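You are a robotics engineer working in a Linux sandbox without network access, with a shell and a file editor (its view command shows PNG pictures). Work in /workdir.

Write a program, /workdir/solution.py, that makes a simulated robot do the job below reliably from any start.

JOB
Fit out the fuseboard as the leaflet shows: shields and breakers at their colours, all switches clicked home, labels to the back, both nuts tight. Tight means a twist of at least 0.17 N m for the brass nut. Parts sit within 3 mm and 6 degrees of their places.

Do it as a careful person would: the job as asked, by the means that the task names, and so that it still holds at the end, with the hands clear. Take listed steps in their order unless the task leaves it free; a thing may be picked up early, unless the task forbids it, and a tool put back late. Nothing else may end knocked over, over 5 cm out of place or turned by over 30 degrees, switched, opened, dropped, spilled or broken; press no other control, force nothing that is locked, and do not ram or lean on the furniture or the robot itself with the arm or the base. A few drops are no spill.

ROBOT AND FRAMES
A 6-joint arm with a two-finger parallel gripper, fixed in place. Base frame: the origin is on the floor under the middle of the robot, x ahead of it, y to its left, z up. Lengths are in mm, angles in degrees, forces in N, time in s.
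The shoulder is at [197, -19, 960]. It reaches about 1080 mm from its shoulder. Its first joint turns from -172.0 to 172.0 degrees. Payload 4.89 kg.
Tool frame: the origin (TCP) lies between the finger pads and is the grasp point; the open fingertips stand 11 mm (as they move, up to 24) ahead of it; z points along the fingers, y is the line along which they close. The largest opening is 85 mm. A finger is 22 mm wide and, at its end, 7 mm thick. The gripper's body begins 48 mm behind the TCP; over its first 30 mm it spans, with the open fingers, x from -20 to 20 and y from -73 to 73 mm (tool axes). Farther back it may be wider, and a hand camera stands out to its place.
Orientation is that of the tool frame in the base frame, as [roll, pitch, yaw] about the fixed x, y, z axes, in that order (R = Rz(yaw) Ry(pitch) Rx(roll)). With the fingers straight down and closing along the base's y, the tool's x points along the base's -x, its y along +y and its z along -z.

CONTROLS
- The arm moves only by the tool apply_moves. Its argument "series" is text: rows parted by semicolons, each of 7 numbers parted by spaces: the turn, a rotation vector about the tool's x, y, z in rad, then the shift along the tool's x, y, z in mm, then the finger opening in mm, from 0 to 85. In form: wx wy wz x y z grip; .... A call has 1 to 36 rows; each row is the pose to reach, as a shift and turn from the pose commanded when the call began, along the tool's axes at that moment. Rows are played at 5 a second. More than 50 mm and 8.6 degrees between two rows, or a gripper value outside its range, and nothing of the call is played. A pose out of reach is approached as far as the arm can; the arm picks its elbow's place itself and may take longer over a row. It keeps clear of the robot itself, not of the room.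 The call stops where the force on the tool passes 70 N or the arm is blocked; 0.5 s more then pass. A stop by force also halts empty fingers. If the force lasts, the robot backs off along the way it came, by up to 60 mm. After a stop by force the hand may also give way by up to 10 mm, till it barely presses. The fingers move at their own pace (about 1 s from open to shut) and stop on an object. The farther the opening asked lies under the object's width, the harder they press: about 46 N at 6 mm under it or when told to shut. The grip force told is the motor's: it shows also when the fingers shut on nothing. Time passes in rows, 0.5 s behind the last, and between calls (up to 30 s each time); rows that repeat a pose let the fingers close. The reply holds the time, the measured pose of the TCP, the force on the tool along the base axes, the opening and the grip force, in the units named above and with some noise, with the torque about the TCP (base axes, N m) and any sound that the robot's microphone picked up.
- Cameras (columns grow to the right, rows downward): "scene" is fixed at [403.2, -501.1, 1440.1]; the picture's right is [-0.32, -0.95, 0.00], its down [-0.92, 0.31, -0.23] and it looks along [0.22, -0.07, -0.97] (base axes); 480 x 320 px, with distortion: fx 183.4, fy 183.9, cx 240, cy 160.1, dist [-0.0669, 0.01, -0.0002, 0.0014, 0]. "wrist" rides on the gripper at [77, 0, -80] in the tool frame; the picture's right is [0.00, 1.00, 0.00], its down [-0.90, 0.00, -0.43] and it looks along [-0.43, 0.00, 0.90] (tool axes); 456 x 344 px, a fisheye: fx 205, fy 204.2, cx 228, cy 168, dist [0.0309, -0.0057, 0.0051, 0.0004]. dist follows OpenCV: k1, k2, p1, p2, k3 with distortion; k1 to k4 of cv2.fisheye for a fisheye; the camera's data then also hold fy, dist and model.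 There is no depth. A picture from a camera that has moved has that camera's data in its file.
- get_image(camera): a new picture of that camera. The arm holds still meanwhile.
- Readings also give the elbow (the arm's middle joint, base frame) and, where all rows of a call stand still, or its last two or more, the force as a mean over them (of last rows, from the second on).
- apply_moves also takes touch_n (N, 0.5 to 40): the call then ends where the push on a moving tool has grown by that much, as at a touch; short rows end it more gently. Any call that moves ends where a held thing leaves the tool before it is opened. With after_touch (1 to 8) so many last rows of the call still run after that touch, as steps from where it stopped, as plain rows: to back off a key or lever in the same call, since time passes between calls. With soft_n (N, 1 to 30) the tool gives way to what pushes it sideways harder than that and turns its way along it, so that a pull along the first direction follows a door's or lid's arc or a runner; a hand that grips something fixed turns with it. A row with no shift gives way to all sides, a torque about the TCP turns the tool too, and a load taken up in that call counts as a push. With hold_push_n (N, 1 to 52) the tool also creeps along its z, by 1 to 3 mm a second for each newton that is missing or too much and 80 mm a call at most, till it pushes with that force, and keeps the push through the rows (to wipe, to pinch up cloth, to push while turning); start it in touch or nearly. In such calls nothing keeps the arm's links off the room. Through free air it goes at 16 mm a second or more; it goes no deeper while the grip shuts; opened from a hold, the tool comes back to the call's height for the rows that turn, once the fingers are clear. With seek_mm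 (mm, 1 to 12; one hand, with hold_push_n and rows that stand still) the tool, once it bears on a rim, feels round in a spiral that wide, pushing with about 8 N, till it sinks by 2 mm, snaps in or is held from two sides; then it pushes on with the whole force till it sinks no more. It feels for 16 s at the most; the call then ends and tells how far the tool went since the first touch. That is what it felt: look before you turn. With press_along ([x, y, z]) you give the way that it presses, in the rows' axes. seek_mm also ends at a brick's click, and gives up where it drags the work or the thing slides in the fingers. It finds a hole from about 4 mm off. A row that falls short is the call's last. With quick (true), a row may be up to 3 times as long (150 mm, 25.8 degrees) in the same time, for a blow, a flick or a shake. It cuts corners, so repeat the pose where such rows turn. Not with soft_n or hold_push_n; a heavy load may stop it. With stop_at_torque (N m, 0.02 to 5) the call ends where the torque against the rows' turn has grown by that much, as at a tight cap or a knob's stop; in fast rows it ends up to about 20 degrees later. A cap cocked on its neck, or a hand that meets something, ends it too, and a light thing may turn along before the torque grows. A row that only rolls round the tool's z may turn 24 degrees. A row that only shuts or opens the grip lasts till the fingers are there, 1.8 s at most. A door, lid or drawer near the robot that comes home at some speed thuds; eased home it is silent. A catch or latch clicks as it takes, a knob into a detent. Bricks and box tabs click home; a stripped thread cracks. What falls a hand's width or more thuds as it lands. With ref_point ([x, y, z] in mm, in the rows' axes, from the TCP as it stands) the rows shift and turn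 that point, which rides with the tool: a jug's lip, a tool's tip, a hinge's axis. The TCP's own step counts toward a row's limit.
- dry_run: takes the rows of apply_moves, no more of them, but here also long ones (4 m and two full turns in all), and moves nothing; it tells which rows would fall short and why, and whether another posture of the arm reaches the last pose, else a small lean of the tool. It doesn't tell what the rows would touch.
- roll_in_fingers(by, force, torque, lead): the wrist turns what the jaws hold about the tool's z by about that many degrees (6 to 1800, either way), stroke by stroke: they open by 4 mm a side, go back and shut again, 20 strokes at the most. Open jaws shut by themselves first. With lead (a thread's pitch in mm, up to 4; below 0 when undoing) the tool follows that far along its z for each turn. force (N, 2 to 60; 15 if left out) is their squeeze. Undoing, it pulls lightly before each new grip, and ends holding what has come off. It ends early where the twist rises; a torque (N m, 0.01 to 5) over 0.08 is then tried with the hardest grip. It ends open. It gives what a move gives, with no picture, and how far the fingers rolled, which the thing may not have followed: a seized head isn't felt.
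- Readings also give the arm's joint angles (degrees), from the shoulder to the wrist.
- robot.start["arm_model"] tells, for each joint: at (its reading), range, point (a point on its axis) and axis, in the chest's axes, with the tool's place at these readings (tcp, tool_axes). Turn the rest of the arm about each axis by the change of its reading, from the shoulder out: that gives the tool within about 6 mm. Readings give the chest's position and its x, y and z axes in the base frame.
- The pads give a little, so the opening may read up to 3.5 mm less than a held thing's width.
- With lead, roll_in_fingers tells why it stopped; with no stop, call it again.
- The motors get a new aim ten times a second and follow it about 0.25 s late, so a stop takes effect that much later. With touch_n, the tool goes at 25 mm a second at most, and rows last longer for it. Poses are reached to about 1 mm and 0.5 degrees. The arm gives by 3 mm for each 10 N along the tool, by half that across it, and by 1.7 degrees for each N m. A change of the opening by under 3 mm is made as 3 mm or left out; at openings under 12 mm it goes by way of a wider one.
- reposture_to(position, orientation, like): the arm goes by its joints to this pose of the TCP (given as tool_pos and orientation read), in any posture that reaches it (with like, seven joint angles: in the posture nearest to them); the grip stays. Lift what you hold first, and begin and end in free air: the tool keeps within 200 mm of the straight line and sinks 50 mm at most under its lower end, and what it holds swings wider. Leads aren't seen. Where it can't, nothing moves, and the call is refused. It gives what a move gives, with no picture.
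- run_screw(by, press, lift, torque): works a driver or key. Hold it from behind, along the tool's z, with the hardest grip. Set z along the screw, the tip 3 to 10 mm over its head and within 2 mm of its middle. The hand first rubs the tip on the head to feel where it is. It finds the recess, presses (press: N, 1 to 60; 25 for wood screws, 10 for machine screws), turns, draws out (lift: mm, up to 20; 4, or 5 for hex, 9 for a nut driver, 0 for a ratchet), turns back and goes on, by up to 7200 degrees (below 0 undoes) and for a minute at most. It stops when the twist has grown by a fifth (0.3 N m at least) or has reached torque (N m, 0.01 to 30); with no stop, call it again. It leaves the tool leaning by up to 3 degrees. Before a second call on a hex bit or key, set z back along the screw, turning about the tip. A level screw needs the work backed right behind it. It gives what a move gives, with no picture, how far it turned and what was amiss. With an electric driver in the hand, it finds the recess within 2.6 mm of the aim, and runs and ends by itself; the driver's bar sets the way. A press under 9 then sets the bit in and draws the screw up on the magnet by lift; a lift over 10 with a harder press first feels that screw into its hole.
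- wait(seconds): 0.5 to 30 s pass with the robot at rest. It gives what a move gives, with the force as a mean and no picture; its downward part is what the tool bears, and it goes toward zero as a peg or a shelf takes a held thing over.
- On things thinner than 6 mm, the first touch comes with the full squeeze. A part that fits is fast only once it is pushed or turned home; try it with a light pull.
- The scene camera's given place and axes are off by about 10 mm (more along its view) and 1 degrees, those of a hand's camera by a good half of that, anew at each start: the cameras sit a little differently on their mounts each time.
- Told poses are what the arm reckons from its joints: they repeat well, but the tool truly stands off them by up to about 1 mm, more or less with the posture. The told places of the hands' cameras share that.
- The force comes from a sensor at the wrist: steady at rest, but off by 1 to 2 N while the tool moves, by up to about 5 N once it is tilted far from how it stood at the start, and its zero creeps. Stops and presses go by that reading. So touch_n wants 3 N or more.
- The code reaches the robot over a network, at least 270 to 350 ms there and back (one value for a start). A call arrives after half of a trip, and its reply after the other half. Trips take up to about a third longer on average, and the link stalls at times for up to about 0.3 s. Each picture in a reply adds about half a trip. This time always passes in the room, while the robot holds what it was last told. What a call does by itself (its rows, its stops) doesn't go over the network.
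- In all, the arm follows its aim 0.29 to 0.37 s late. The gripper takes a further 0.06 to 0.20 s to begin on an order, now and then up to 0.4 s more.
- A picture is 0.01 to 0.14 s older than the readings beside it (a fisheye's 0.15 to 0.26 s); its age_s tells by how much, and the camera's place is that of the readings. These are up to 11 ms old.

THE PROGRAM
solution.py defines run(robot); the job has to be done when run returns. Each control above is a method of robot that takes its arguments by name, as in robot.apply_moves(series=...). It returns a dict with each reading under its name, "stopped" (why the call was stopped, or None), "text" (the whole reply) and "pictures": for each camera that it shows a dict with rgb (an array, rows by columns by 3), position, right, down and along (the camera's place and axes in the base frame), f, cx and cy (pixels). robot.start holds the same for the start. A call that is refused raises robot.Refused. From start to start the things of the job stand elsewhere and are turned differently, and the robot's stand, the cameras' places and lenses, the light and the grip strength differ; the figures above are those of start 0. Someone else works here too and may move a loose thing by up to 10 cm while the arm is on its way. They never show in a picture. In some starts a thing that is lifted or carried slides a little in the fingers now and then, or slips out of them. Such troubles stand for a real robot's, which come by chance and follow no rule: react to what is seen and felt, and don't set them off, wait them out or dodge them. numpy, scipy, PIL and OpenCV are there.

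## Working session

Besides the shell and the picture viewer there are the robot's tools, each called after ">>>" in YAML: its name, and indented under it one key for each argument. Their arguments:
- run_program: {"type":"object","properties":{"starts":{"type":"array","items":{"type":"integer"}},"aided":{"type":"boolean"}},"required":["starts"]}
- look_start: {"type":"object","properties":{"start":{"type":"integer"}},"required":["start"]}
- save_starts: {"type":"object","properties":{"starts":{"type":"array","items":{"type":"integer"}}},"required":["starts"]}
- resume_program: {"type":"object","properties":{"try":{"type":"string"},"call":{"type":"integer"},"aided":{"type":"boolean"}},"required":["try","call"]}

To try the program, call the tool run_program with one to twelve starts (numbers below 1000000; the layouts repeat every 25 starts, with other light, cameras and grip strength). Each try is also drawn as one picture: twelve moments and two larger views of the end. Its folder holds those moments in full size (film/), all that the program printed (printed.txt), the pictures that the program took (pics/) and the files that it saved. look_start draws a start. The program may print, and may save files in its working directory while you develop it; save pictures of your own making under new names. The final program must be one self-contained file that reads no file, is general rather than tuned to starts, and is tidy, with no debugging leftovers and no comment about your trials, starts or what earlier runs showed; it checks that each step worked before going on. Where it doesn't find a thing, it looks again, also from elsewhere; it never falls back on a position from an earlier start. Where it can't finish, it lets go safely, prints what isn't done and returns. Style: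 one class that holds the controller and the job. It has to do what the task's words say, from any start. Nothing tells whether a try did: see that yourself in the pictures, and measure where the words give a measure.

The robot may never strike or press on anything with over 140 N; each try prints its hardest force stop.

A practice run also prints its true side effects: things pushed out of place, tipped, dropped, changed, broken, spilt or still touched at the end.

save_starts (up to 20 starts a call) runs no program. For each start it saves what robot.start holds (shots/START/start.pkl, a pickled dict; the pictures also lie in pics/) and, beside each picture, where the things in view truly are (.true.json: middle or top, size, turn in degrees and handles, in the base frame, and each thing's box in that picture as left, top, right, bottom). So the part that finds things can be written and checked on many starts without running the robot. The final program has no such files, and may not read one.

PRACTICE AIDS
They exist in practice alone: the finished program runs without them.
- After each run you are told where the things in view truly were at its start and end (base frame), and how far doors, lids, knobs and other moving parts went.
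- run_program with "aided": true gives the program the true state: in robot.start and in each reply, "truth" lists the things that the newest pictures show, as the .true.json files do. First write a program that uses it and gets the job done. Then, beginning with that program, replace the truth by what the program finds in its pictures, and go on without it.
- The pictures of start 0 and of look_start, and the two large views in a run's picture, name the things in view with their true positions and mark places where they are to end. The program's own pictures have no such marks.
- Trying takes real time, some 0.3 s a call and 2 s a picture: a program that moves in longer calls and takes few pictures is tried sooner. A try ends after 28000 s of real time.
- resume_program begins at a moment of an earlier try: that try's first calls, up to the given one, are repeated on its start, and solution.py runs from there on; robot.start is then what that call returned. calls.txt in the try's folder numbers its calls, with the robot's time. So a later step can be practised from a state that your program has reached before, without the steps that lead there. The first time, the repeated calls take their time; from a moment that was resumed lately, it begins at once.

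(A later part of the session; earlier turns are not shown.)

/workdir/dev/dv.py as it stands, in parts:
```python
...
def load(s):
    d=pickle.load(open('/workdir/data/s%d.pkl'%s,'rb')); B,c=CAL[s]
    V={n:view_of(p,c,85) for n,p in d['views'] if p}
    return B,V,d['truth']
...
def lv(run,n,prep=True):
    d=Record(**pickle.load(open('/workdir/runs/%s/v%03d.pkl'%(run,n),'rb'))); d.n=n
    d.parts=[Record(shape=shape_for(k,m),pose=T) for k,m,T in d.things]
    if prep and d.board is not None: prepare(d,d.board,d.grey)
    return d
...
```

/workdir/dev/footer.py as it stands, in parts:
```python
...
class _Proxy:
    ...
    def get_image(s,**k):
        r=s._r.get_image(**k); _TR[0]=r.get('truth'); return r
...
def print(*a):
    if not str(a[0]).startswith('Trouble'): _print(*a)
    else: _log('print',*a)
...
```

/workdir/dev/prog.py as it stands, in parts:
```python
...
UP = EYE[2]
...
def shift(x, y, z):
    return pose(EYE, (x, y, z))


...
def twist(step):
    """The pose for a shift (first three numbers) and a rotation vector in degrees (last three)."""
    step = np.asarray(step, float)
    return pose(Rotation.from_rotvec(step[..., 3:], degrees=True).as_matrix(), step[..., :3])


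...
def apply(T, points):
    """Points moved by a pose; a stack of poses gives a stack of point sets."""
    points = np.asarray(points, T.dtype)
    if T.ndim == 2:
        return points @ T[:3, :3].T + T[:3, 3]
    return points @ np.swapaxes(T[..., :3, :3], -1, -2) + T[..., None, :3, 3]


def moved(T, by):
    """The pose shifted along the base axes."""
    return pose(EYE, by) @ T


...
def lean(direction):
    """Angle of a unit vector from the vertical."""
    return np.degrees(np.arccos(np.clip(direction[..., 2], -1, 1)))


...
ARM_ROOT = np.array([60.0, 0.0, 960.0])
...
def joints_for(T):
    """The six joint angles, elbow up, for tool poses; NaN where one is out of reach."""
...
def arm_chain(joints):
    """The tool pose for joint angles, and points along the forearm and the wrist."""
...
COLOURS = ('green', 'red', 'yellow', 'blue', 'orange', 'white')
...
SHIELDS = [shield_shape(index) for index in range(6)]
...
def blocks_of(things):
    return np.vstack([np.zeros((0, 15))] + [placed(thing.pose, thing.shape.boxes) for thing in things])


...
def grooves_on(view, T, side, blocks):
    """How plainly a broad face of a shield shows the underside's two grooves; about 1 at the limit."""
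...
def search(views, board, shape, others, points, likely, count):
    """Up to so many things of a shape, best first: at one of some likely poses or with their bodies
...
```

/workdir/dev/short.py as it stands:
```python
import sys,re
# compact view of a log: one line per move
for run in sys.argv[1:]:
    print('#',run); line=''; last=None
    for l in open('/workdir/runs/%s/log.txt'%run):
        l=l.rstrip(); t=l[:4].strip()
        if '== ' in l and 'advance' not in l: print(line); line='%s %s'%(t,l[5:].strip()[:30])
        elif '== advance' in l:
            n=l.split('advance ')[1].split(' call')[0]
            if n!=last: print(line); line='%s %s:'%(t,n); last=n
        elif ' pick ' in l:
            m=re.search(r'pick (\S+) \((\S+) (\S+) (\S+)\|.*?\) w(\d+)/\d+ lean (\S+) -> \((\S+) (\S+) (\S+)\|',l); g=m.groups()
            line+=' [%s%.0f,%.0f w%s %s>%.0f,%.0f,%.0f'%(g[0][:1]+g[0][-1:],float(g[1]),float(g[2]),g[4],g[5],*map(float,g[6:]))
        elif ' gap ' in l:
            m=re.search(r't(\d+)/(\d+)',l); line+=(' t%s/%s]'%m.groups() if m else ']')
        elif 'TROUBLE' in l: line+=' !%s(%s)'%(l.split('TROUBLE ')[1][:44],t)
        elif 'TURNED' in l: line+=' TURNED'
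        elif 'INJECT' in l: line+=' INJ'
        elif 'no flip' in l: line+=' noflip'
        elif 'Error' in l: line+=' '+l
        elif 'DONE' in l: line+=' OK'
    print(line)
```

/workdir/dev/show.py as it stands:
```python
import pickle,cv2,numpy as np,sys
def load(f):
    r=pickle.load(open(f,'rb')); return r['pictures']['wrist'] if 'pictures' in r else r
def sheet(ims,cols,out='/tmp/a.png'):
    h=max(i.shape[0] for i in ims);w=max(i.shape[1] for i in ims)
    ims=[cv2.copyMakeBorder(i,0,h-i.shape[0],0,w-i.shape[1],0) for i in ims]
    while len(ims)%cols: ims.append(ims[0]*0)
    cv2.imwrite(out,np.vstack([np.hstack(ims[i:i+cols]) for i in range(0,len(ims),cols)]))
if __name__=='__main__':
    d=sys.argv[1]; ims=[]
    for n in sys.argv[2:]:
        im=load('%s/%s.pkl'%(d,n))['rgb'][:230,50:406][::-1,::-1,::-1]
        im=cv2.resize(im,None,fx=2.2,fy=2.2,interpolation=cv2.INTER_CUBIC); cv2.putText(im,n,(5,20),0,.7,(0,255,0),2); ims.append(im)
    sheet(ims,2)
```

```bash
cd /workdir/dev; ls /workdir/runs | tail -12; python short.py 023_start15 023_start16 2>&1 | cut -c1-900
```

```text
020_start18
020_start23
020_start26
020_start4
020_start5
020_start8
020_start9
021_start13
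022_start15
022_start19
023_start15
023_start16
# 023_start15

86 == FLIP nut [nt-245,6 w25 43/45>-269,-137,12 t0/0] [nt-268,-138 w25 8/0>-329,-125,12 t87/87] [nt-330,-126 w25 2/0>-270,-137,12 t88/88] [nt-271,-138 w25 3/0>-222,-149,12 t87/87] [nt-222,-150 w25 31/60>-210,-159,10 t89/87]
278 == FLIP nut [nt-277,62 w25 43/45>-328,-122,12 t0/0] [nt-328,-121 w25 59/30>-330,-123,10 t91/88] TURNED
363 == FLIP green_sh [gh-376,-40 w26 3/0>0,-52,47 t0/0] [gh-0,-53 w58 30/60>0,-52,53 t0/0] [gh1,-52 w58 32/60>0,-52,47 t90/90]
485 == FLIP red_sh [rh-224,-74 w26 3/0>-222,-87,7 t0/0] [rh-222,-87 w58 60/30>-100,-52,53 t0/0] [rh-98,-52 w58 30/60>-222,-87,7 t90/90]
608 == FLIP orange_sh [oh-300,-64 w58 2/0>-100,-52,47 t0/0] [oh-100,-52 w58 31/60>-100,-52,53 t0/0] [oh-99,-52 w58 31/60>-294,-63,7 t90/90]
721 == FLIP white_sh [wh-250,-215 w58 60/30>100,-52,53 t0/0] [wh101,-52 w58 29/60>-100,-52,47 t90/90] TURNED [wh-99,-53 w58 32/60>-100,-52,53 t2/180] [wh-94,-54 w58 32/60>-100,-52,47 t90/90] TURNED [wh-100,-52 w58 58/30>100,-52,53 t0/0]
924 == CHECK nut TURNED [nt-210,-159 w25 24/60>-224,-182,12 t180/180] [nt-226,-186 w25 59/30>-222,-183,10 t89/88]
1014 == CHECK nut TURNED [nt-330,-123 w25 26/60>-272,-134,12 t180/180] [nt-269,-132 w25 45/45>-270,-135,10 t90/88]
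1103 green shield:
1103 == hunt False TURNED [gh1,-52 w58 31/60>-100,-52,53 t180/180] [gh-99,-52 w58 31/60>-100,-52,47 t90/90] [gh-99,-52 w58 1/0>-98,-0,42 t0/0] OK
1288 red shield: TURNED [nt-220,-183 w25 11/15>-78,-159,10 t0/0] [rh-222,-87 w26 3/0>-222,-195,7 t180/180] [rh-223,-195 w58 2/0>-222,-195,7 t178/180] [rh-222,-194 w26 5/0>-222,-195,7 t175/180] [rh-222,-195 w58 61/30>-222,-195,13 t180/180] [rh-221,-196 w58 29/60>-222,-195,7 t90/90] [rh-220,-195 w58 2/0>-68,0,42 t0/0] OK
1562 yellow shield: [yh-309,-196 w58 2/0>-38,0,42 t0/0] OK
1603 blue shield: [bh-388,-185 w58 24/0>-8,0,42 t24/24] OK
1646 orange shield: TURNED [oh-293,-63 w58 2/0>-222,-195,7 t180/180] [oh-222,-195 w58 3/0>-222,-195,7 t180/180] [oh-222,-195 w58 3/0>-222,-195,7 t180/180] [oh-221,-196 w58 2/0>-222,-195,7 t180/180] [oh-223,-195 w58 2/0>-222,-195,7 t180/180] [oh-222,-195 w26 2/0>-222,-195,7 t180/180] TURNED [oh-221,-195 w58 1/0>22,0,42 t0/180] TURNED [oh21,0 w58 6/15>-222,-195,7 t170/168] !a shield slipped out of the fingers(1937)
1941 == hunt True [oh-203,-184 w58 2/0>22,0,42 t0/180] TURNED [oh22,0 w58 2/0>-222,-195,7 t180/180] [oh-223,-194 w26 4/0>-222,-195,7 t176/180] [oh-223,-195 w58 2/0>-222,-195,7 t180/180] !a shield slipped out of the fingers(2091)
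2094 == hunt True TURNED [oh-223,-195 w58 2/0>-222,-195,7 t180/180] [oh-224,-196 w58 2/0>-222,-195,7 t180/180] !a shield slipped out of the fingers(2177)
2181 == hunt True TURNED [oh-225,-196 w58 59/30>-222,-195,13 t180/180] [oh-221,-195 w58 29/60>-222,-195,7 t90/90] [oh-222,-195 w58 1/0>22,-0,42 t0/0] OK
2321 white shield: [wh102,-52 w58 30/60>-222,-195,7 t90/90]
2358 == audit [wh-221,-194 w58 1/0>52,-0,42 t0/0] OK
2415 == audit     if place.name=='green breaker': raise RuntimeError('enough') RuntimeError: enough
# 023_start16

87 == FLIP nut [nt-221,24 w25 28/60>-332,-111,12 t0/0] [nt-333,-106 w25 2/0>-332,-110,12 t89/88] [nt-331,-110 w25 31/60>-330,-111,10 t89/88] TURNED
226 == FLIP nut [nt-193,84 w25 42/45>-328,-50,12 t0/0] [nt-329,-51 w25 29/60>-234,9,10 t91/90] !a nut does not go down(329) TURNED
350 == FLIP green_sh [gh-384,-64 w58 33/45>-100,-52,53 t22/21] [gh-100,-52 w14 1/0>-100,-52,53 t90/90] [gh-100,-52 w58 30/60>-100,-52,47 t90/90]
472 == FLIP red_sh [rh-225,-74 w58 1/0>-0,-52,47 t0/0] [rh1,-52 w58 31/60>-0,-52,53 t0/0] [rh-0,-52 w58 31/60>-222,-63,7 t90/90]
592 == FLIP orange_sh [oh-281,-60 w58 0/0>-0,-52,47 t0/0] [oh-0,-52 w58 30/60>-0,-52,53 t0/0] [oh0,-53 w58 30/60>-294,-51,7 t90/90]
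711 == FLIP white_sh [wh-214,-171 w58 59/30>-222,-195,13 t0/0] [wh-222,-195 w58 29/60>-222,-195,7 t91/90] !a shield seems to have moved(766) [wh-222,-195 w58 31/60>-222,-195,7 t90/90] TURNED [wh-222,-195 w58 59/30>-222,-195,13 t0/180] !a shield sits badly in the fingers(836) [wh-222,-196 w58 29/60>-222,-195,7 t90/90]
890 == CHECK nut TURNED [nt-330,-110 w25 58/30>-332,-112,12 t180/180] !a nut slipped out of the fingers(920) [nt-314,-127 w25 47/45>-330,-111,10 t92/88] !a nut seems to have moved(939) [nt-310,-132 w25 60/30>-330,-111,10 t90/88] !a nut slipped out of the fingers(976) [nt-301,-129 w25 24/45>-330,-111,10 t69/40] !a nut seems to have moved(997)
1001 == CHECK nut TURNED [nt-234,7 w25 26/60>-328,-110,12 t180/180] !a nut does not go down(1062) [nt-324,-112 w25 42/45>-330,-123,10 t86/87]
1132 green shield:
1132 == hunt False TURNED [gh-99,-52 w58 58/30>-0,-52,53 t180/180] [gh-1,-52 w58 29/60>-0,-52,47 t90/90] [gh0,-52 w58 2/0>-98,-0,42 t0/0] OK
1326 == audit
1338 red shield: TURNED [rh-223,-62 w58 2/0>-0,-52,47 t180/180] [rh0,-51 w58 60/30>-0,-52,53 t180/180] [rh0,-52 w58 29/60>-0,-52,47 t90/90] [rh-0,-52 w58 1/0>-68,0,42 t0/0] OK
1494 yellow shield: [yh-279,-173 w26 1/0>-234,-87,7 t0/0] [yh-234,-87 w58 0/0>-38,0,42 t0/0] OK
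1571 blue shield: [bh-385,-173 w58 19/0>-8,0,42 t19/19] OK
1615 orange shield: TURNED [nt-298,-134 w25 33/15>-294,-195,10 t48/43] [nt-330,-128 w25 10/15>-78,-159,10 t0/0] [oh-293,-52 w58 3/0>-330,-111,7 t180/180] [oh-332,-112 w58 3/0>-270,-135,7 t180/180] [nt-294,-194 w25 11/15>-234,9,10 t4/0] [oh-270,-135 w58 58/30>-294,-135,13 t180/180] [oh-293,-135 w58 28/60>-270,-87,7 t90/90] [oh-270,-87 w58 1/0>22,0,42 t0/0] OK
1958 white shield: [wh-222,-195 w58 1/0>52,0,42 t0/0] OK
1999 == audit     if place.name=='green breaker': raise RuntimeError('enough') RuntimeError: enough
```

```bash
cd /workdir/dev; awk '$1>=1640 && $1<=1945' /workdir/runs/023_start15/log.txt | grep -E "follow|pick|TURN|gap" | cut -c1-170
```

```text
1646     follow blue_sh v[216, 217] q0.97 a4316 (-7.7 -0.1 41.1|-1 1 -180) moved 0.9/0.9 ERR(-0 -1 -1 t1/0)
1654     follow orange_sh v[218, 219] q0.93 a4497 (-293.3 -63.4 5.6|2 -0 -45) moved 0.7/1.8 ERR(1 -1 -2 t2/180)
1654     face_checked TURNED OVER
1654     follow nut v[218, 219] q0.90 a1467 (-269.6 -134.6 10.0|1 5 -96) moved 0.7/1.5 ERR(1 -1 -0 t5/0)
1654   pick orange_sh (-293.3 -63.4 5.6|68 166 2) w58/74 lean 2/0 -> (-222.0 -195.0 7.0|-90 -156 -0)
1662     follow orange_sh v[220] q0.96 a2304 (-293.6 -62.7 5.5|-68 -165 -3) moved 0.8/2.1 ERR(0 -0 -2 t177/180)
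1671     gap 58.0 (-293.3 -63.3 6.2|-68 -167 -0)  ERR(1 -1 -1 t180/180)
1676     follow_in_hand orange_sh v221 q0.84 a3711 (-221.6 -194.8 30.7|90 156 0) moved 0.0/0.0 ERR(1 -2 -0 t180/180) prior ERR(1 -2 -0 t180/180)
1690     follow orange_sh v[222, 223] q0.92 a4308 (-221.9 -195.2 6.4|-90 -155 -4) moved 0.5/3.1 ERR(0 -2 -1 t177/180)
1690     follow nut v[222, 223] q0.92 a1283 (-269.3 -135.0 10.0|1 -3 -96) moved 0.5/7.7 ERR(1 -1 -0 t3/0)
1690   pick orange_sh (-221.9 -195.2 6.4|-90 -155 -4) w58/74 lean 3/0 -> (-222.0 -195.0 7.0|-0 180 -0)
1701     follow orange_sh v[224] q0.97 a2281 (-221.7 -195.0 6.0|89 154 -2) moved 0.5/5.0 ERR(1 -2 -1 t178/180)
1709     gap 58.0 (-221.8 -195.0 6.1|-90 -156 0)  ERR(1 -2 -1 t180/180)
1715     follow_in_hand orange_sh v225 q0.80 a3712 (-221.9 -194.4 30.6|-0 -180 0) moved 0.3/0.0 ERR(0 -1 -1 t180/180) prior ERR(1 -1 -0 t180/180)
1729     follow orange_sh v[226, 227] q0.93 a4304 (-222.3 -195.1 5.9|0 177 1) moved 0.6/3.0 ERR(1 -1 -1 t177/180)
1729     follow nut v[226, 227] q0.93 a1544 (-268.9 -135.0 9.0|-8 -3 94) moved 1.1/169.9 ERR(2 -1 -1 t8/0)
1729   pick orange_sh (-222.3 -195.1 5.9|0 177 1) w58/74 lean 3/0 -> (-222.0 -195.0 7.0|-69 -166 -0)
1739     follow orange_sh v[228] q0.93 a2276 (-222.7 -194.8 5.1|-1 -179 -1) moved 1.0/4.0 ERR(0 -1 -2 t178/180)
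1747     gap 58.0 (-222.4 -195.0 5.8|0 -180 -0)  ERR(1 -1 -1 t180/180)
1753     follow_in_hand orange_sh v229 q0.84 a3710 (-221.6 -195.1 30.8|68 166 0) moved 0.0/0.0 ERR(0 -1 -1 t180/180) prior ERR(0 -1 -1 t180/180)
1767     follow orange_sh v[230, 231] q0.96 a4382 (-221.4 -195.6 6.1|70 166 3) moved 0.5/1.8 ERR(0 -2 -1 t178/180)
1767     follow nut v[230, 231] q0.92 a1134 (-269.0 -134.9 9.3|-6 -3 94) moved 0.3/2.0 ERR(1 -1 -1 t6/0)
1767   pick orange_sh (-221.4 -195.6 6.1|70 166 3) w58/74 lean 2/0 -> (-222.0 -195.0 7.0|-0 180 0)
1778     follow orange_sh v[232] q0.95 a2279 (-220.8 -195.8 5.1|69 166 1) moved 1.2/1.2 ERR(1 -2 -2 t179/180)
1786     gap 58.0 (-221.3 -195.6 6.2|-70 -166 -0)  ERR(0 -2 -1 t180/180)
1792     follow_in_hand orange_sh v233 q0.78 a3711 (-221.2 -195.1 30.8|0 -180 -0) moved 0.1/0.0 ERR(0 -1 -1 t180/180) prior ERR(0 -1 -1 t180/180)
1805     follow orange_sh v[234, 235] q0.92 a4299 (-222.7 -195.2 6.1|-1 179 3) moved 0.4/2.1 ERR(0 -1 -1 t178/180)
1805     follow nut v[234, 235] q0.92 a1512 (-269.1 -134.1 8.7|-5 -6 94) moved 0.9/2.1 ERR(1 -0 -1 t7/0)
1805   pick orange_sh (-222.7 -195.2 6.1|-1 179 3) w58/74 lean 2/0 -> (-222.0 -195.0 7.0|-69 -166 -0)
1815     follow orange_sh v[236] q0.95 a2324 (-222.6 -194.7 6.4|0 -177 -0) moved 0.6/3.9 ERR(0 -1 -1 t177/180)
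1824     gap 58.0 (-222.6 -194.8 5.8|0 -180 -0)  ERR(0 -1 -1 t180/180)
1829     follow_in_hand orange_sh v237 q0.87 a3711 (-221.8 -194.5 30.8|69 166 0) moved 0.1/0.0 ERR(-0 -0 -1 t180/180) prior ERR(-0 -0 -1 t180/180)
1843     follow orange_sh v[238, 239] q0.95 a4378 (-221.7 -195.2 6.1|69 165 3) moved 0.6/2.0 ERR(-0 -1 -1 t178/180)
1843     follow nut v[238, 239] q0.92 a1157 (-269.1 -134.1 9.1|-5 -4 94) moved 0.4/1.5 ERR(1 -0 -1 t6/0)
1843   pick orange_sh (-221.7 -195.2 6.1|69 165 3) w26/42 lean 2/0 -> (-222.0 -195.0 7.0|-0 180 0)
1852     follow orange_sh v[240] q0.97 a2099 (-223.7 -197.6 8.9|69 164 11) moved 4.2/5.4 ERR(-2 -4 2 t173/180)
1860     gap 25.9 (-221.5 -195.2 6.3|-69 -166 -0)  ERR(0 -1 -1 t180/180)
1865     follow_in_hand orange_sh v241 q0.87 a3085 (-222.1 -195.0 31.1|-0 -180 0) moved 0.1/0.0 ERR(0 -2 -1 t180/180) prior ERR(0 -2 -1 t180/180)
1879     follow orange_sh v[242, 243] q0.93 a4584 (-221.4 -195.0 7.1|1 -179 -2) moved 0.8/1.5 ERR(1 -2 -0 t179/180)
1879     face_checked TURNED OVER
1879     follow nut v[242, 243] q0.90 a1320 (-269.0 -135.1 9.8|-6 -5 94) moved 1.3/0.9 ERR(1 -1 -0 t6/0)
1879   pick orange_sh (-221.4 -195.0 7.1|1 1 1) w58/74 lean 1/0 -> (22.0 0.0 42.0|0 0 -0)
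1885     follow orange_sh v[244] q0.97 a2299 (-221.5 -194.6 5.8|1 -1 0) moved 1.3/1.7 ERR(1 -1 -1 t1/180)
1893     gap 58.0 (-221.4 -194.7 6.4|0 0 0)  ERR(1 -1 -1 t0/180)
1899     follow_in_hand orange_sh v245 q0.67 a3759 (24.8 -0.4 67.0|-0 -3 -0) moved 4.7/3.2 ERR(3 -1 -4 t3/180) prior ERR(1 -1 0 t0/180)
1902     follow_in_hand orange_sh v246 q0.66 a3760 (21.7 -0.0 71.4|0 0 -0) moved 0.1/0.0 ERR(3 -1 -5 t0/177) prior ERR(3 -1 -5 t0/177)
1917     follow orange_sh v[247, 248] q0.84 a4553 (21.3 0.4 42.5|1 9 1) moved 1.0/9.4 ERR(0 -1 -3 t9/168)
1917     face_checked TURNED OVER
1917   pick orange_sh (21.3 0.4 42.5|1 -171 -2) w58/74 lean 6/15 -> (-222.0 -195.0 7.0|0 180 0)
1923     follow orange_sh v[249] q0.83 a2048 (19.5 0.5 43.6|-0 171 -0) moved 2.0/18.1 ERR(-1 -1 -2 t171/168)
1931     gap 58.0 (21.3 0.4 42.8|1 -170 -2)  ERR(0 -1 -2 t170/168)
```

```bash
cd /workdir/dev; awk '$1>=300 && $1<=335' /workdir/runs/023_start16/log.txt | cut -c1-190; echo; awk '$1>=1020 && $1<=1066' /workdir/runs/023_start16/log.txt | cut -c1-190
```

```text
 304     follow_in_hand nut v47 q0.80 a1368 (-233.9 9.1 34.6|-156 -90 -0) moved 0.1/0.0 ERR(1 0 1 t180/178) prior ERR(0 0 1 t180/178)
 309     call (-242.7 -5.6 52.5) F [ 0.5 -0.6  0.2] g 24.0 row 4: the arm was blocked (forearm on something outside); t
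 309     height 26.8 F0.2
 313     follow_in_hand nut v48 q0.80 a1368 (-234.5 8.5 34.1|-156 -90 0) moved 0.0/0.0 ERR(-0 -0 1 t180/178) prior ERR(-0 -0 1 t180/178)
 318     call (-241.7 -6.4 49.8) F [ 0.2 -0.9 -1.2] g 24.0 row 5: the arm was blocked (forearm on something outside); t
 318     height 24.1 F-1.2
 322     follow_in_hand nut v49 q0.81 a1368 (-234.1 8.7 34.5|-156 -90 -0) moved 0.0/0.0 ERR(0 -0 1 t180/178) prior ERR(0 0 1 t180/178)
 327     call (-244.2 -5.2 51.2) F [ 0.3 -1.1 -0.3] g 24.0 row 5: the arm was blocked (forearm on something outside); t
 327     height 25.5 F-0.3
 329 !! TROUBLE a nut does not go down

1021     follow nut v[130] q0.84 a752 (-234.2 6.9 10.6|175 39 -1) moved 1.0/4.5 ERR(-0 0 1 t179/180)
1029     gap 24.0 (-234.0 7.1 10.8|-176 -39 -0)  ERR(-0 1 1 t180/180)
1039     follow_in_hand nut v131 q0.71 a1319 (-327.8 -110.5 36.0|12 -89 12) moved 0.1/0.0 ERR(0 0 0 t90/90) prior ERR(0 0 0 t90/90)
1043     call (-308.9 -104.6 36.2) F [-0.9  1.4  0.8] g 23.6 row 4: TOUCH; the commanded pose now lies on the row's line,
1043     height 11.0 F0.8
1047     follow_in_hand nut v132 q0.70 a1319 (-328.0 -110.2 36.3|12 -89 12) moved 0.0/0.0 ERR(0 1 1 t90/90) prior ERR(0 1 1 t90/90)
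1051     call (-308.7 -104.7 35.8) F [-1.3  2.2  0.6] g 23.6 row 4: TOUCH; the commanded pose now lies on the row's line,
1051     height 10.6 F0.6
1056     follow_in_hand nut v133 q0.71 a1319 (-328.2 -110.2 36.6|12 -89 12) moved 0.0/0.0 ERR(-0 1 1 t90/90) prior ERR(0 1 1 t90/90)
1060     call (-308.0 -104.9 35.9) F [-1.9  1.3  0.9] g 23.6 row 4: TOUCH; the commanded pose now lies on the row's line,
1060     height 10.7 F0.9
1062 !! TROUBLE a nut does not go down
```

```bash
cd /workdir/dev; grep -l "was blocked" /workdir/runs/*/log.txt; grep -h "was blocked" /workdir/runs/*/log.txt | cut -c1-150 | head; ls /workdir/runs/023_start16 | grep -v pkl; grep -n "blocked" /workdir/runs/023_start16/calls.txt | head -3 | cut -c1-400
cat > t_tmp.py <<'E'
from dv import *
np.set_printoptions(precision=0,suppress=True)
v=lv('023_start16',47,False); B=v.board
T=moved(v.tool,-4*UP); j=joints_for(T); print(j)
print('root',apply(inv(B),ARM_ROOT))
print(apply(inv(B),arm_chain(j)[1])); print('tool',apply(inv(B),T[:3,3]))
print([ (t['name'],apply(inv(B),t.get('centre',t.get('top'))).round()) for t in v.truth if not any(k in t['name'] for k in ('shield','breaker','nut'))])
E
python t_tmp.py
```

```text
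/workdir/runs/023_start16/log.txt
 309     call (-242.7 -5.6 52.5) F [ 0.5 -0.6  0.2] g 24.0 row 4: the arm was blocked (forearm on something outside); t
 318     call (-241.7 -6.4 49.8) F [ 0.2 -0.9 -1.2] g 24.0 row 5: the arm was blocked (forearm on something outside); t
 327     call (-244.2 -5.2 51.2) F [ 0.3 -1.1 -0.3] g 24.0 row 5: the arm was blocked (forearm on something outside); t
 338     call (-241.7 -7.5 52.5) F [-0.5 -0.8 -0.4] g 24.0 row 15: the arm was blocked (forearm on something outside); 
calls.txt
film
film.png
log.txt
pics
printed.txt
solution.py
[ -31.   55.  103.  210.  127. -154.]
root [ -83. -692.  209.]
[[-185. -285.  270.]
 [-188. -211.   88.]
 [-261. -229.   88.]
 [-330. -259.   72.]
 [-339. -223.  119.]
 [-357. -202.  176.]
 [-335. -164.  151.]]
tool [-242.   -5.   46.]
[('cover frame', array([ -15., -153.,    6.])), ('main switch block', array([-392.,   84.,   16.]))]
```

```bash
cd /workdir; sed -n 1,3p runs/023_start16/calls.txt | cut -c1-200; awk '{print}' runs/023_start16/calls.txt | grep -n -E " (30[0-9]|31[0-2])\.[0-9]" | cut -c1-160 | head; cp solution.py /tmp/sol_keep.py; cat > solution.py <<'E'
import cv2
def run(robot):
    print(robot.start['text'])
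    r=robot.get_image(camera='scene')
E
```

```text
1 2.1 s apply_moves
2 2.5 s get_image
3 4.4 s apply_moves
129:129 304.3 s apply_moves
130:130 304.6 s get_image
131:131 306.4 s apply_moves
132:132 308.8 s apply_moves
133:133 310.9 s apply_moves
```

>>> resume_program:
  try: "023_start16"
  call: 132

```text
start 16: the program ran to its end; ended at 310 s after 1 calls; force stops 0; side effects: fb nut1 is still touched; picture: runs/024_start16/film.png
truly, at the start (base frame, mm): green shield middle [717.0, -233.0, 757.0], turned 93.0 degrees; red shield middle [597.0, -338.0, 758.0], turned -135.0 degrees; yellow shield middle [572.0, -228.0, 758.0], turned -135.0 degrees; blue shield middle [640.0, -156.0, 757.0], turned 118.0 degrees; orange shield middle [646.0, -308.0, 758.0], turned -124.0 degrees; white shield middle [518.0, -274.0, 758.0], turned 50.0 degrees; cover frame middle [392.0, -430.0, 757.0], turned 50.0 degrees; green-labelled breaker middle [271.0, -734.0, 787.0], turned -135.0 degrees; red-labelled breaker middle [228.0, -607.0, 787.0], turned -135.0 degrees; yellow-labelled breaker middle [228.0, -777.0, 787.0], turned -135.0 degrees; blue-labelled breaker middle [176.0, -739.0, 763.0], turned -75.0 degrees; orange-labelled breaker middle [112.0, -595.0, 763.0], turned 123.0 degrees; white-labelled breaker middle [313.0, -692.0, 787.0], turned -135.0 degrees; main switch block middle [827.0, -332.0, 767.0], turned 45.0 degrees; brass nut middle [663.0, -409.0, 761.0], turned 104.0 degrees; brass nut middle [686.0, -472.0, 761.0], turned 14.0 degrees
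truly, at the end (base frame, mm): green shield middle [717.0, -233.0, 757.0], turned 92.0 degrees; red shield middle [597.0, -338.0, 758.0], turned -135.0 degrees; yellow shield middle [572.0, -228.0, 758.0], turned -135.0 degrees; blue shield middle [640.0, -156.0, 757.0], turned 118.0 degrees; orange shield middle [646.0, -308.0, 758.0], turned -124.0 degrees; white shield middle [519.0, -275.0, 758.0], turned 50.0 degrees; cover frame middle [392.0, -430.0, 757.0], turned 50.0 degrees; green-labelled breaker middle [271.0, -734.0, 787.0], turned -135.0 degrees; red-labelled breaker middle [228.0, -607.0, 787.0], turned -135.0 degrees; yellow-labelled breaker middle [228.0, -777.0, 787.0], turned -135.0 degrees; blue-labelled breaker middle [176.0, -739.0, 763.0], turned -82.0 degrees; orange-labelled breaker middle [112.0, -595.0, 763.0], turned 124.0 degrees; white-labelled breaker middle [313.0, -692.0, 787.0], turned -135.0 degrees; main switch block middle [827.0, -332.0, 767.0], turned 45.0 degrees; brass nut middle [645.0, -238.0, 761.0], turned -179.0 degrees; brass nut middle [662.0, -390.0, 787.0], turned 143.0 degrees
time: 308.8
tool_pos: [657.7, -374.0, 803.5]
orientation: [-179.0, -60.6, -76.1]
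contact_force: [-0.8, 0.1, 0.2]
wrist_torque: [0.07, -0.05, 0.08]
finger_gap: 24.0
gripper_force: 43.4
joint angles: [-31.0, 54.4, 0.0, 103.7, 210.1, 127.2, -154.1]
elbow: [360.1, -172.0, 1207.0]
joints allow a turn about the tool's z of: [330.0, -20.0]
the forearm leant on something, up to 75 N
chest position: [0.2, -0.2, 960.0]
chest axes: [[1.0, 0.0, 0.0], [0.0, 1.0, 0.0], [0.0, 0.0, 1.0]]
hardest press of base, trunk or arm so far: 74 N
stops so far: 1
stopped in row 4: the arm was blocked (forearm on something outside); the commanded pose is now the measured one
```

View /workdir/runs/024_start16/film.png

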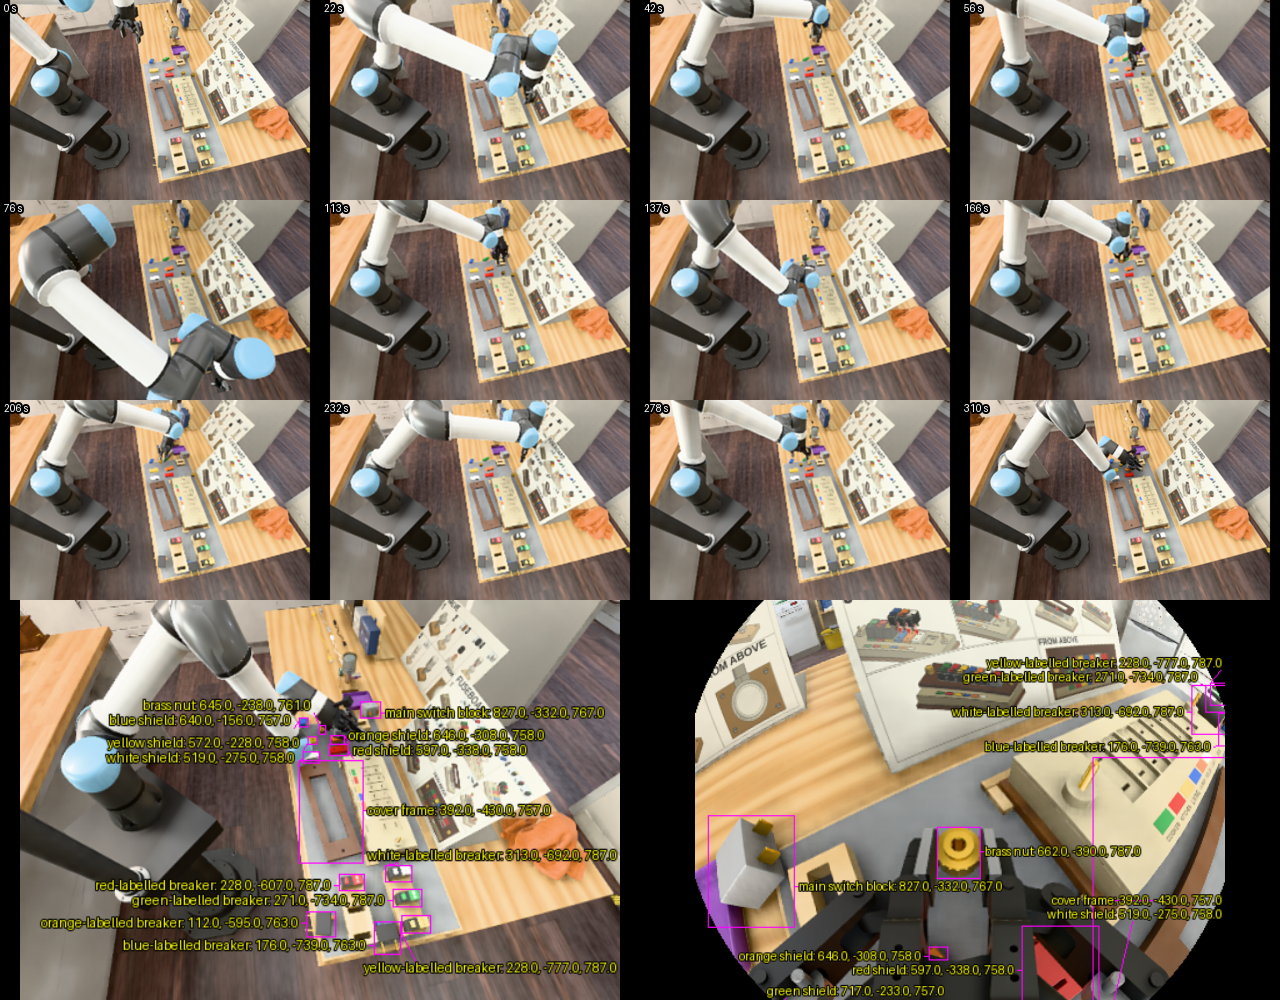

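```bash
cd /workdir; ls runs/024_start16 runs/024_start16/film runs/024_start16/pics; grep -l -E "leant|hardest press" runs/*/printed.txt
```

```text
runs/024_start16:
calls.txt
film
film.png
pics
printed.txt
solution.py

runs/024_start16/film:
00_0s.png
01_22s.png
02_42s.png
03_56s.png
04_76s.png
05_113s.png
06_137s.png
07_166s.png
08_206s.png
09_232s.png
10_278s.png
11_310s.png

runs/024_start16/pics:
163_scene.json
163_scene.png
runs/024_start16/printed.txt
```

```bash
cd /workdir/dev; cat > t_tmp.py <<'E'
from dv import *
import json
np.set_printoptions(precision=0,suppress=True)
c=json.load(open('/workdir/runs/024_start16/pics/163_scene.json')); print(c)
im=cv2.imread('/workdir/runs/024_start16/pics/163_scene.png')
R=np.array([c['right'],c['down'],c['along']]); p=np.array(c['position'])
K=np.array([[c['f'],0,c['cx']],[0,c['fy'],c['cy']],[0,0,1]])
def pr(P): return cv2.projectPoints((np.atleast_2d(P)-p)@R.T,np.zeros(3),np.zeros(3),K,np.array(c['dist'],float))[0][:,0]
T,pts=arm_chain(np.array([-31.0,54.4,103.7,210.1,127.2,-154.1]))
print(T[:3,3],pts)
k=7; x0,y0=150,30
big=cv2.resize(im[y0:y0+130,x0:x0+150],None,fx=k,fy=k,interpolation=cv2.INTER_CUBIC)
for P in list(pts)+[T[:3,3]]:
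    u=pr(P)[0]; d=(P-p)@R[2]
    cv2.circle(big,tuple(((u-(x0,y0)+.5)*k).astype(int)),int(45*c['f']/d*k),(255,0,255),1)
    u2=pr(np.r_[P[:2],751])[0]; cv2.circle(big,tuple(((u2-(x0,y0)+.5)*k).astype(int)),3,(0,0,255),-1)
cv2.imwrite('/tmp/arm.png',big)
E
python t_tmp.py; python - <<'E'
import pickle,glob
f=glob.glob('/workdir/shots/*/start.pkl')[0]; d=pickle.load(open(f,'rb')); print(d['arm_model'])
E
```

```text
{'position': [56.6, -645.4, 1442.1], 'right': [0.572, -0.8203, 0.0], 'down': [-0.6943, -0.4841, -0.5326], 'along': [0.4369, 0.3046, -0.8464], 'f': 217.6, 'cx': 240.0, 'cy': 160.1, 'fy': 218.2, 'dist': [-0.0669, 0.01, -0.0002, 0.0014, 0], 'model': 'radial', 'age_s': 0.097}
[ 658. -374.  804.] [[ 419. -216. 1026.]
 [ 474. -266.  844.]
 [ 512. -202.  844.]
 [ 540. -132.  828.]
 [ 572. -151.  875.]
 [ 599. -153.  932.]
 [ 610. -195.  908.]]
{'at': [-114.06, 0.47, 0.0, 98.35, 98.87, 90.01, -114.09], 'range': [[-170.0, 170.0], [-95.0, 112.0], [0.0, 0.0], [2.0, 164.0], [-66.0, 273.0], [-170.0, 170.0], [-175.0, 175.0]], 'point': [[60.0, 0.0, 0.0], [186.0, -56.3, 0.0], [186.0, -56.3, 0.0], [65.0, -6.1, 425.0], [-92.9, -359.8, 364.8], [23.0, -411.5, 364.8], [-17.8, -502.9, 264.9]], 'axis': [[0.0, 0.0, 1.0], [0.9131, -0.4076, 0.0], [0.0, 0.0, 0.0], [0.9131, -0.4076, 0.0], [-0.9131, 0.4076, 0.0], [0.4076, 0.9131, -0.0007], [-0.0004, -0.0006, -1.0]], 'slides': [False, False, False, False, False, False, False], 'tcp': [-17.8, -503.0, 122.9], 'tool_axes': [[-1.0, -0.0006, 0.0004], [-0.0006, 1.0, -0.0006], [-0.0004, -0.0006, -1.0]]}
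```

View /tmp/arm.png

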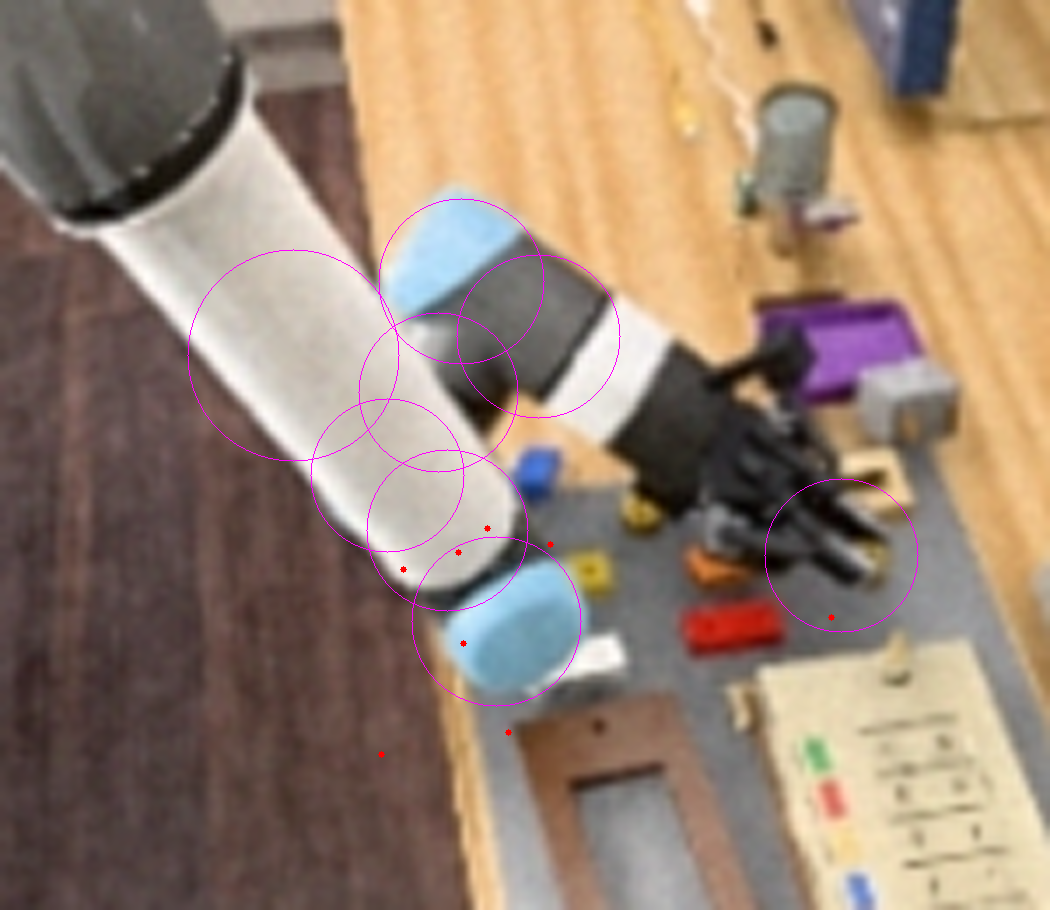

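```bash
cd /workdir/dev; cat > t_tmp.py <<'E'
from dv import *
import glob,re
np.set_printoptions(precision=0,suppress=True,linewidth=200)
rows=[]
for lg in sorted(glob.glob('/workdir/runs/0[12][0-9]_*/log.txt')):
    run=lg.split('/')[-2]; last=None
    for l in open(lg):
        m=re.search(r'follow_in_hand (\w+) v(\d+)',l); m2=re.search(r'follow (\w+) v\[(\d+)\]',l)
        if not (m or m2): continue
        try: v=Record(**pickle.load(open('/workdir/runs/%s/v%03d.pkl'%(run,int((m or m2)[2])),'rb')))
        except Exception: continue
        if lean(-v.tool[:3,2])<20: continue
        T=moved(v.tool,-24*UP) if m else v.tool@shift(0,0,65)
        j=joints_for(T)
        if np.isnan(j).any(): continue
        p=apply(inv(v.board),arm_chain(j)[1])
        rows.append((p[1:,2].min(),run,int((m or m2)[2]),j,p[1],p[1:,2]))
rows.sort(key=lambda r:r[0]); print(len(rows))
for r in rows[:22]: print(r[1:])
print(np.percentile([r[0] for r in rows],[5,10,25,50]))
E
python t_tmp.py
```

```text
270
('023_start16', 47, array([ -31.,   58.,  102.,  212.,  127., -154.]), array([-188., -211.,   68.]), array([ 68.,  68.,  52.,  99., 156., 131.]))
('023_start16', 48, array([ -31.,   57.,  103.,  211.,  127., -154.]), array([-188., -212.,   69.]), array([ 69.,  69.,  53., 100., 157., 132.]))
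('023_start16', 49, array([ -31.,   57.,  103.,  211.,  127., -154.]), array([-188., -211.,   69.]), array([ 69.,  69.,  53., 100., 157., 132.]))
('023_start16', 93, array([-54.,  54., 118., 217.,  45., 145.]), array([  -4., -299.,   71.]), array([ 71.,  71.,  57., 100., 152., 127.]))
('023_start16', 245, array([-59.,  52., 125., 220.,  43., 141.]), array([  14., -351.,   76.]), array([ 76.,  76.,  63., 103., 153., 128.]))
('023_start15', 96, array([-67.,  51., 123., 209.,  37., 131.]), array([ -31., -353.,   86.]), array([ 86.,  86.,  75., 109., 153., 128.]))
('023_start16', 37, array([-55.,  49., 124., 204.,  35., 126.]), array([  -3., -336.,   96.]), array([ 96.,  96.,  86., 116., 157., 132.]))
('023_start16', 94, array([-53.,  49., 119., 208.,  50., 142.]), array([ -11., -294.,  103.]), array([103., 103.,  90., 129., 179., 150.]))
('020_start23', 91, array([ -86.,   54.,   95.,  199.,  131., -151.]), array([ 185., -290.,  121.]), array([121., 121., 106., 152., 208., 184.]))
('020_start23', 90, array([ -86.,   54.,   95.,  198.,  130., -150.]), array([ 188., -292.,  123.]), array([123., 123., 108., 153., 208., 183.]))
('017_start2', 92, array([ -86.,   54.,   95.,  198.,  131., -150.]), array([ 185., -292.,  125.]), array([125., 125., 110., 155., 210., 185.]))
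('020_start23', 105, array([ -86.,   53.,   96.,  198.,  130., -150.]), array([ 185., -293.,  126.]), array([126., 126., 111., 156., 211., 186.]))
('022_start15', 29, array([-43.,  42., 134., 221.,  91.,   1.]), array([-179., -379.,  131.]), array([131., 131., 117., 160., 216., 181.]))
('020_start18', 105, array([-102.,   43.,  129.,  216.,   81.,  -11.]), array([ 216., -518.,  132.]), array([132., 132., 118., 160., 216., 181.]))
('022_start15', 39, array([-47.,  42., 135., 219., 109.,  20.]), array([-157., -389.,  133.]), array([133., 133., 119., 159., 213., 178.]))
('020_start5', 101, array([-107.,   43.,  123.,  209.,   77.,  164.]), array([ 211., -523.,  138.]), array([138., 138., 124., 165., 219., 183.]))
('014_start0', 139, array([-41.,  54.,  72.,  67., 113., -14.]), array([-213.,  -34.,  225.]), array([225., 225., 243., 191., 149., 125.]))
('023_start15', 194, array([-40.,  49.,  83.,  79., 123., -21.]), array([-225.,  -81.,  221.]), array([221., 221., 237., 189., 150., 126.]))
('022_start19', 52, array([-83.,  39., 107.,  99.,  46.,  32.]), array([  74., -316.,  213.]), array([213., 213., 228., 184., 150., 126.]))
('020_start8', 89, array([-47.,  56.,  67.,  62.,  91.,  -2.]), array([-97., -13., 229.]), array([229., 229., 246., 193., 150., 126.]))
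('023_start16', 78, array([-31.,  65.,  51.,  65., 128., -27.]), array([-254.,   24.,  219.]), array([219., 219., 235., 188., 152., 127.]))
('022_start19', 36, array([-77.,  37., 112., 107.,  43.,  38.]), array([  23., -312.,  210.]), array([210., 210., 223., 183., 152., 127.]))
[119. 128. 166. 181.]
```

```bash
cd /workdir/dev; cat > t_tmp.py <<'E'
from dv import *
import glob,re
rows=[]
for lg in sorted(glob.glob('/workdir/runs/0[12][0-9]_*/log.txt')):
    run=lg.split('/')[-2]
    for l in open(lg):
        m=re.search(r'follow_in_hand (\w+)_sh v(\d+) q([\d.-]+) a\d+ \(([^)]*)\).*?t(\d+)/(\d+)\)',l)
        if not m: continue
        try: v=lv(run,int(m[2]),False)
        except Exception: continue
        T=v.board@twist(np.array(m[4].replace('|',' ').split(),float)); sh=SHIELDS[COLOURS.index(m[1])]
        eye=apply(inv(T),v.camera[:3,3])
        if abs(eye[2])<0.6*norm(eye): continue
        g=grooves_on(v,T,np.sign(eye[2]),blocks_of([p for p in v.parts if p.shape is not sh]))
        rows.append((run,int(m[2]),m[1],int(m[5]),int(m[6]),int(np.sign(eye[2])),round(float(g),2),float(m[3])))
for c in COLOURS:
    a=np.array([r[6] for r in rows if r[2]==c and r[4]<30 and r[3]<30 and r[6]!=1.0]); print(c,len(a),np.percentile(a,[50,90,100]).round(2),sum(r[6]==1.0 for r in rows if r[2]==c))
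for r in rows:
    if r[4]>=150 or r[3]>150 or r[6]>0.6: print(r)
E
python t_tmp.py
```

```text
green 30 [0.32 0.62 0.7 ] 0
red 26 [0.3  0.68 0.79] 0
yellow 25 [0.36 0.7  0.76] 0
blue 20 [0.36 0.62 0.72] 0
orange 27 [0.38 0.65 0.72] 0
white 50 [0.24 0.48 0.73] 0
('017_start10', 41, 'yellow', 0, 0, 1, 0.72, 0.86)
('017_start10', 47, 'blue', 0, 0, 1, 0.61, 0.89)
('017_start17', 35, 'red', 0, 0, 1, 0.67, 0.85)
('017_start3', 29, 'green', 0, 0, 1, 0.67, 0.85)
('017_start6', 53, 'orange', 0, 0, 1, 0.67, 0.36)
('017_start7', 41, 'yellow', 0, 0, 1, 0.68, 0.89)
('020_start11', 29, 'green', 0, 3, 1, 0.7, 0.82)
('020_start11', 79, 'orange', 0, 0, 1, 0.72, 0.37)
('020_start12', 39, 'red', 0, 0, 1, 0.79, 0.78)
('020_start12', 45, 'yellow', 0, 0, 1, 0.62, 0.92)
('020_start12', 67, 'orange', 0, 0, 1, 0.63, 0.67)
('020_start18', 41, 'red', 0, 1, 1, 0.69, 0.77)
('020_start18', 53, 'blue', 0, 0, 1, 0.7, 0.94)
('020_start23', 41, 'yellow', 0, 0, 1, 0.64, 0.89)
('020_start4', 53, 'orange', 0, 0, 1, 0.64, 0.4)
('020_start5', 29, 'green', 0, 0, 1, 0.66, 0.89)
('020_start5', 35, 'red', 0, 0, 1, 0.61, 0.72)
('020_start5', 47, 'blue', 0, 0, 1, 0.72, 0.91)
('020_start8', 35, 'red', 0, 0, 1, 0.67, 0.79)
('021_start13', 39, 'red', 0, 0, 1, 0.68, 0.82)
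('022_start15', 93, 'white', 0, 0, 1, 0.73, 0.77)
('022_start15', 117, 'yellow', 0, 0, 1, 0.76, 1.01)
('022_start15', 195, 'white', 0, 0, 1, 0.62, 0.74)
('022_start19', 41, 'yellow', 180, 180, -1, 4.56, 0.77)
('022_start19', 69, 'red', 0, 0, 1, 0.67, 0.84)
('022_start19', 75, 'yellow', 90, 90, -1, 7.61, 0.64)
('022_start19', 87, 'yellow', 0, 0, 1, 0.71, 0.9)
('023_start15', 67, 'green', 168, 179, -1, 5.36, 0.93)
('023_start15', 68, 'green', 180, 168, -1, 5.01, 0.94)
('023_start15', 82, 'red', 176, 180, -1, 6.05, 0.93)
('023_start15', 88, 'orange', 0, 0, 1, 0.71, 0.71)
('023_start15', 96, 'orange', 180, 180, -1, 3.06, 0.8)
('023_start15', 106, 'white', 180, 180, -1, 2.0, 0.73)
('023_start15', 115, 'white', 180, 3, -1, 0.11, 0.71)
('023_start15', 116, 'white', 180, 3, -1, 0.0, 0.71)
('023_start15', 183, 'red', 180, 180, -1, 1.88, 0.84)
('023_start15', 187, 'red', 180, 178, -1, 0.0, 0.76)
('023_start15', 191, 'red', 180, 175, -1, 1.79, 0.82)
('023_start15', 195, 'red', 90, 90, -1, 6.59, 0.75)
('023_start15', 221, 'orange', 180, 180, -1, 2.69, 0.84)
('023_start15', 225, 'orange', 180, 180, -1, 3.44, 0.8)
('023_start15', 229, 'orange', 180, 180, -1, 4.19, 0.84)
('023_start15', 233, 'orange', 180, 180, -1, 3.04, 0.78)
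('023_start15', 237, 'orange', 180, 180, -1, 4.4, 0.87)
('023_start15', 241, 'orange', 180, 180, -1, 1.77, 0.87)
('023_start15', 245, 'orange', 3, 180, 1, 4.57, 0.67)
('023_start15', 246, 'orange', 0, 177, 1, 5.25, 0.66)
('023_start15', 258, 'orange', 0, 180, 1, 4.75, 0.57)
('023_start15', 262, 'orange', 180, 180, -1, 2.62, 0.81)
('023_start15', 266, 'orange', 180, 176, -1, 5.21, 0.79)
('023_start15', 278, 'orange', 176, 180, -1, 3.01, 0.9)
('023_start15', 290, 'orange', 90, 90, -1, 3.65, 0.5)
('023_start16', 63, 'green', 165, 179, -1, 5.12, 0.92)
('023_start16', 64, 'green', 180, 164, -1, 6.15, 0.93)
('023_start16', 78, 'red', 174, 179, -1, 10.03, 0.94)
('023_start16', 79, 'red', 180, 174, -1, 8.75, 0.97)
('023_start16', 93, 'orange', 174, 179, -1, 6.54, 0.9)
('023_start16', 94, 'orange', 180, 174, -1, 5.83, 0.9)
('023_start16', 107, 'white', 180, 180, -1, 0.37, 0.73)
('023_start16', 111, 'white', 90, 90, 1, 5.7, 0.23)
('023_start16', 115, 'white', 180, 0, -1, 0.05, 0.86)
('023_start16', 164, 'green', 90, 90, -1, 7.89, 0.75)
('023_start16', 172, 'green', 0, 0, 1, 0.61, 0.91)
('023_start16', 181, 'red', 180, 180, -1, 4.79, 0.8)
('023_start16', 185, 'red', 90, 90, -1, 6.28, 0.59)
('023_start16', 227, 'orange', 175, 180, -1, 5.78, 0.97)
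('023_start16', 231, 'orange', 180, 180, -1, 5.53, 0.9)
('023_start16', 241, 'orange', 90, 90, -1, 5.17, 0.6)
```

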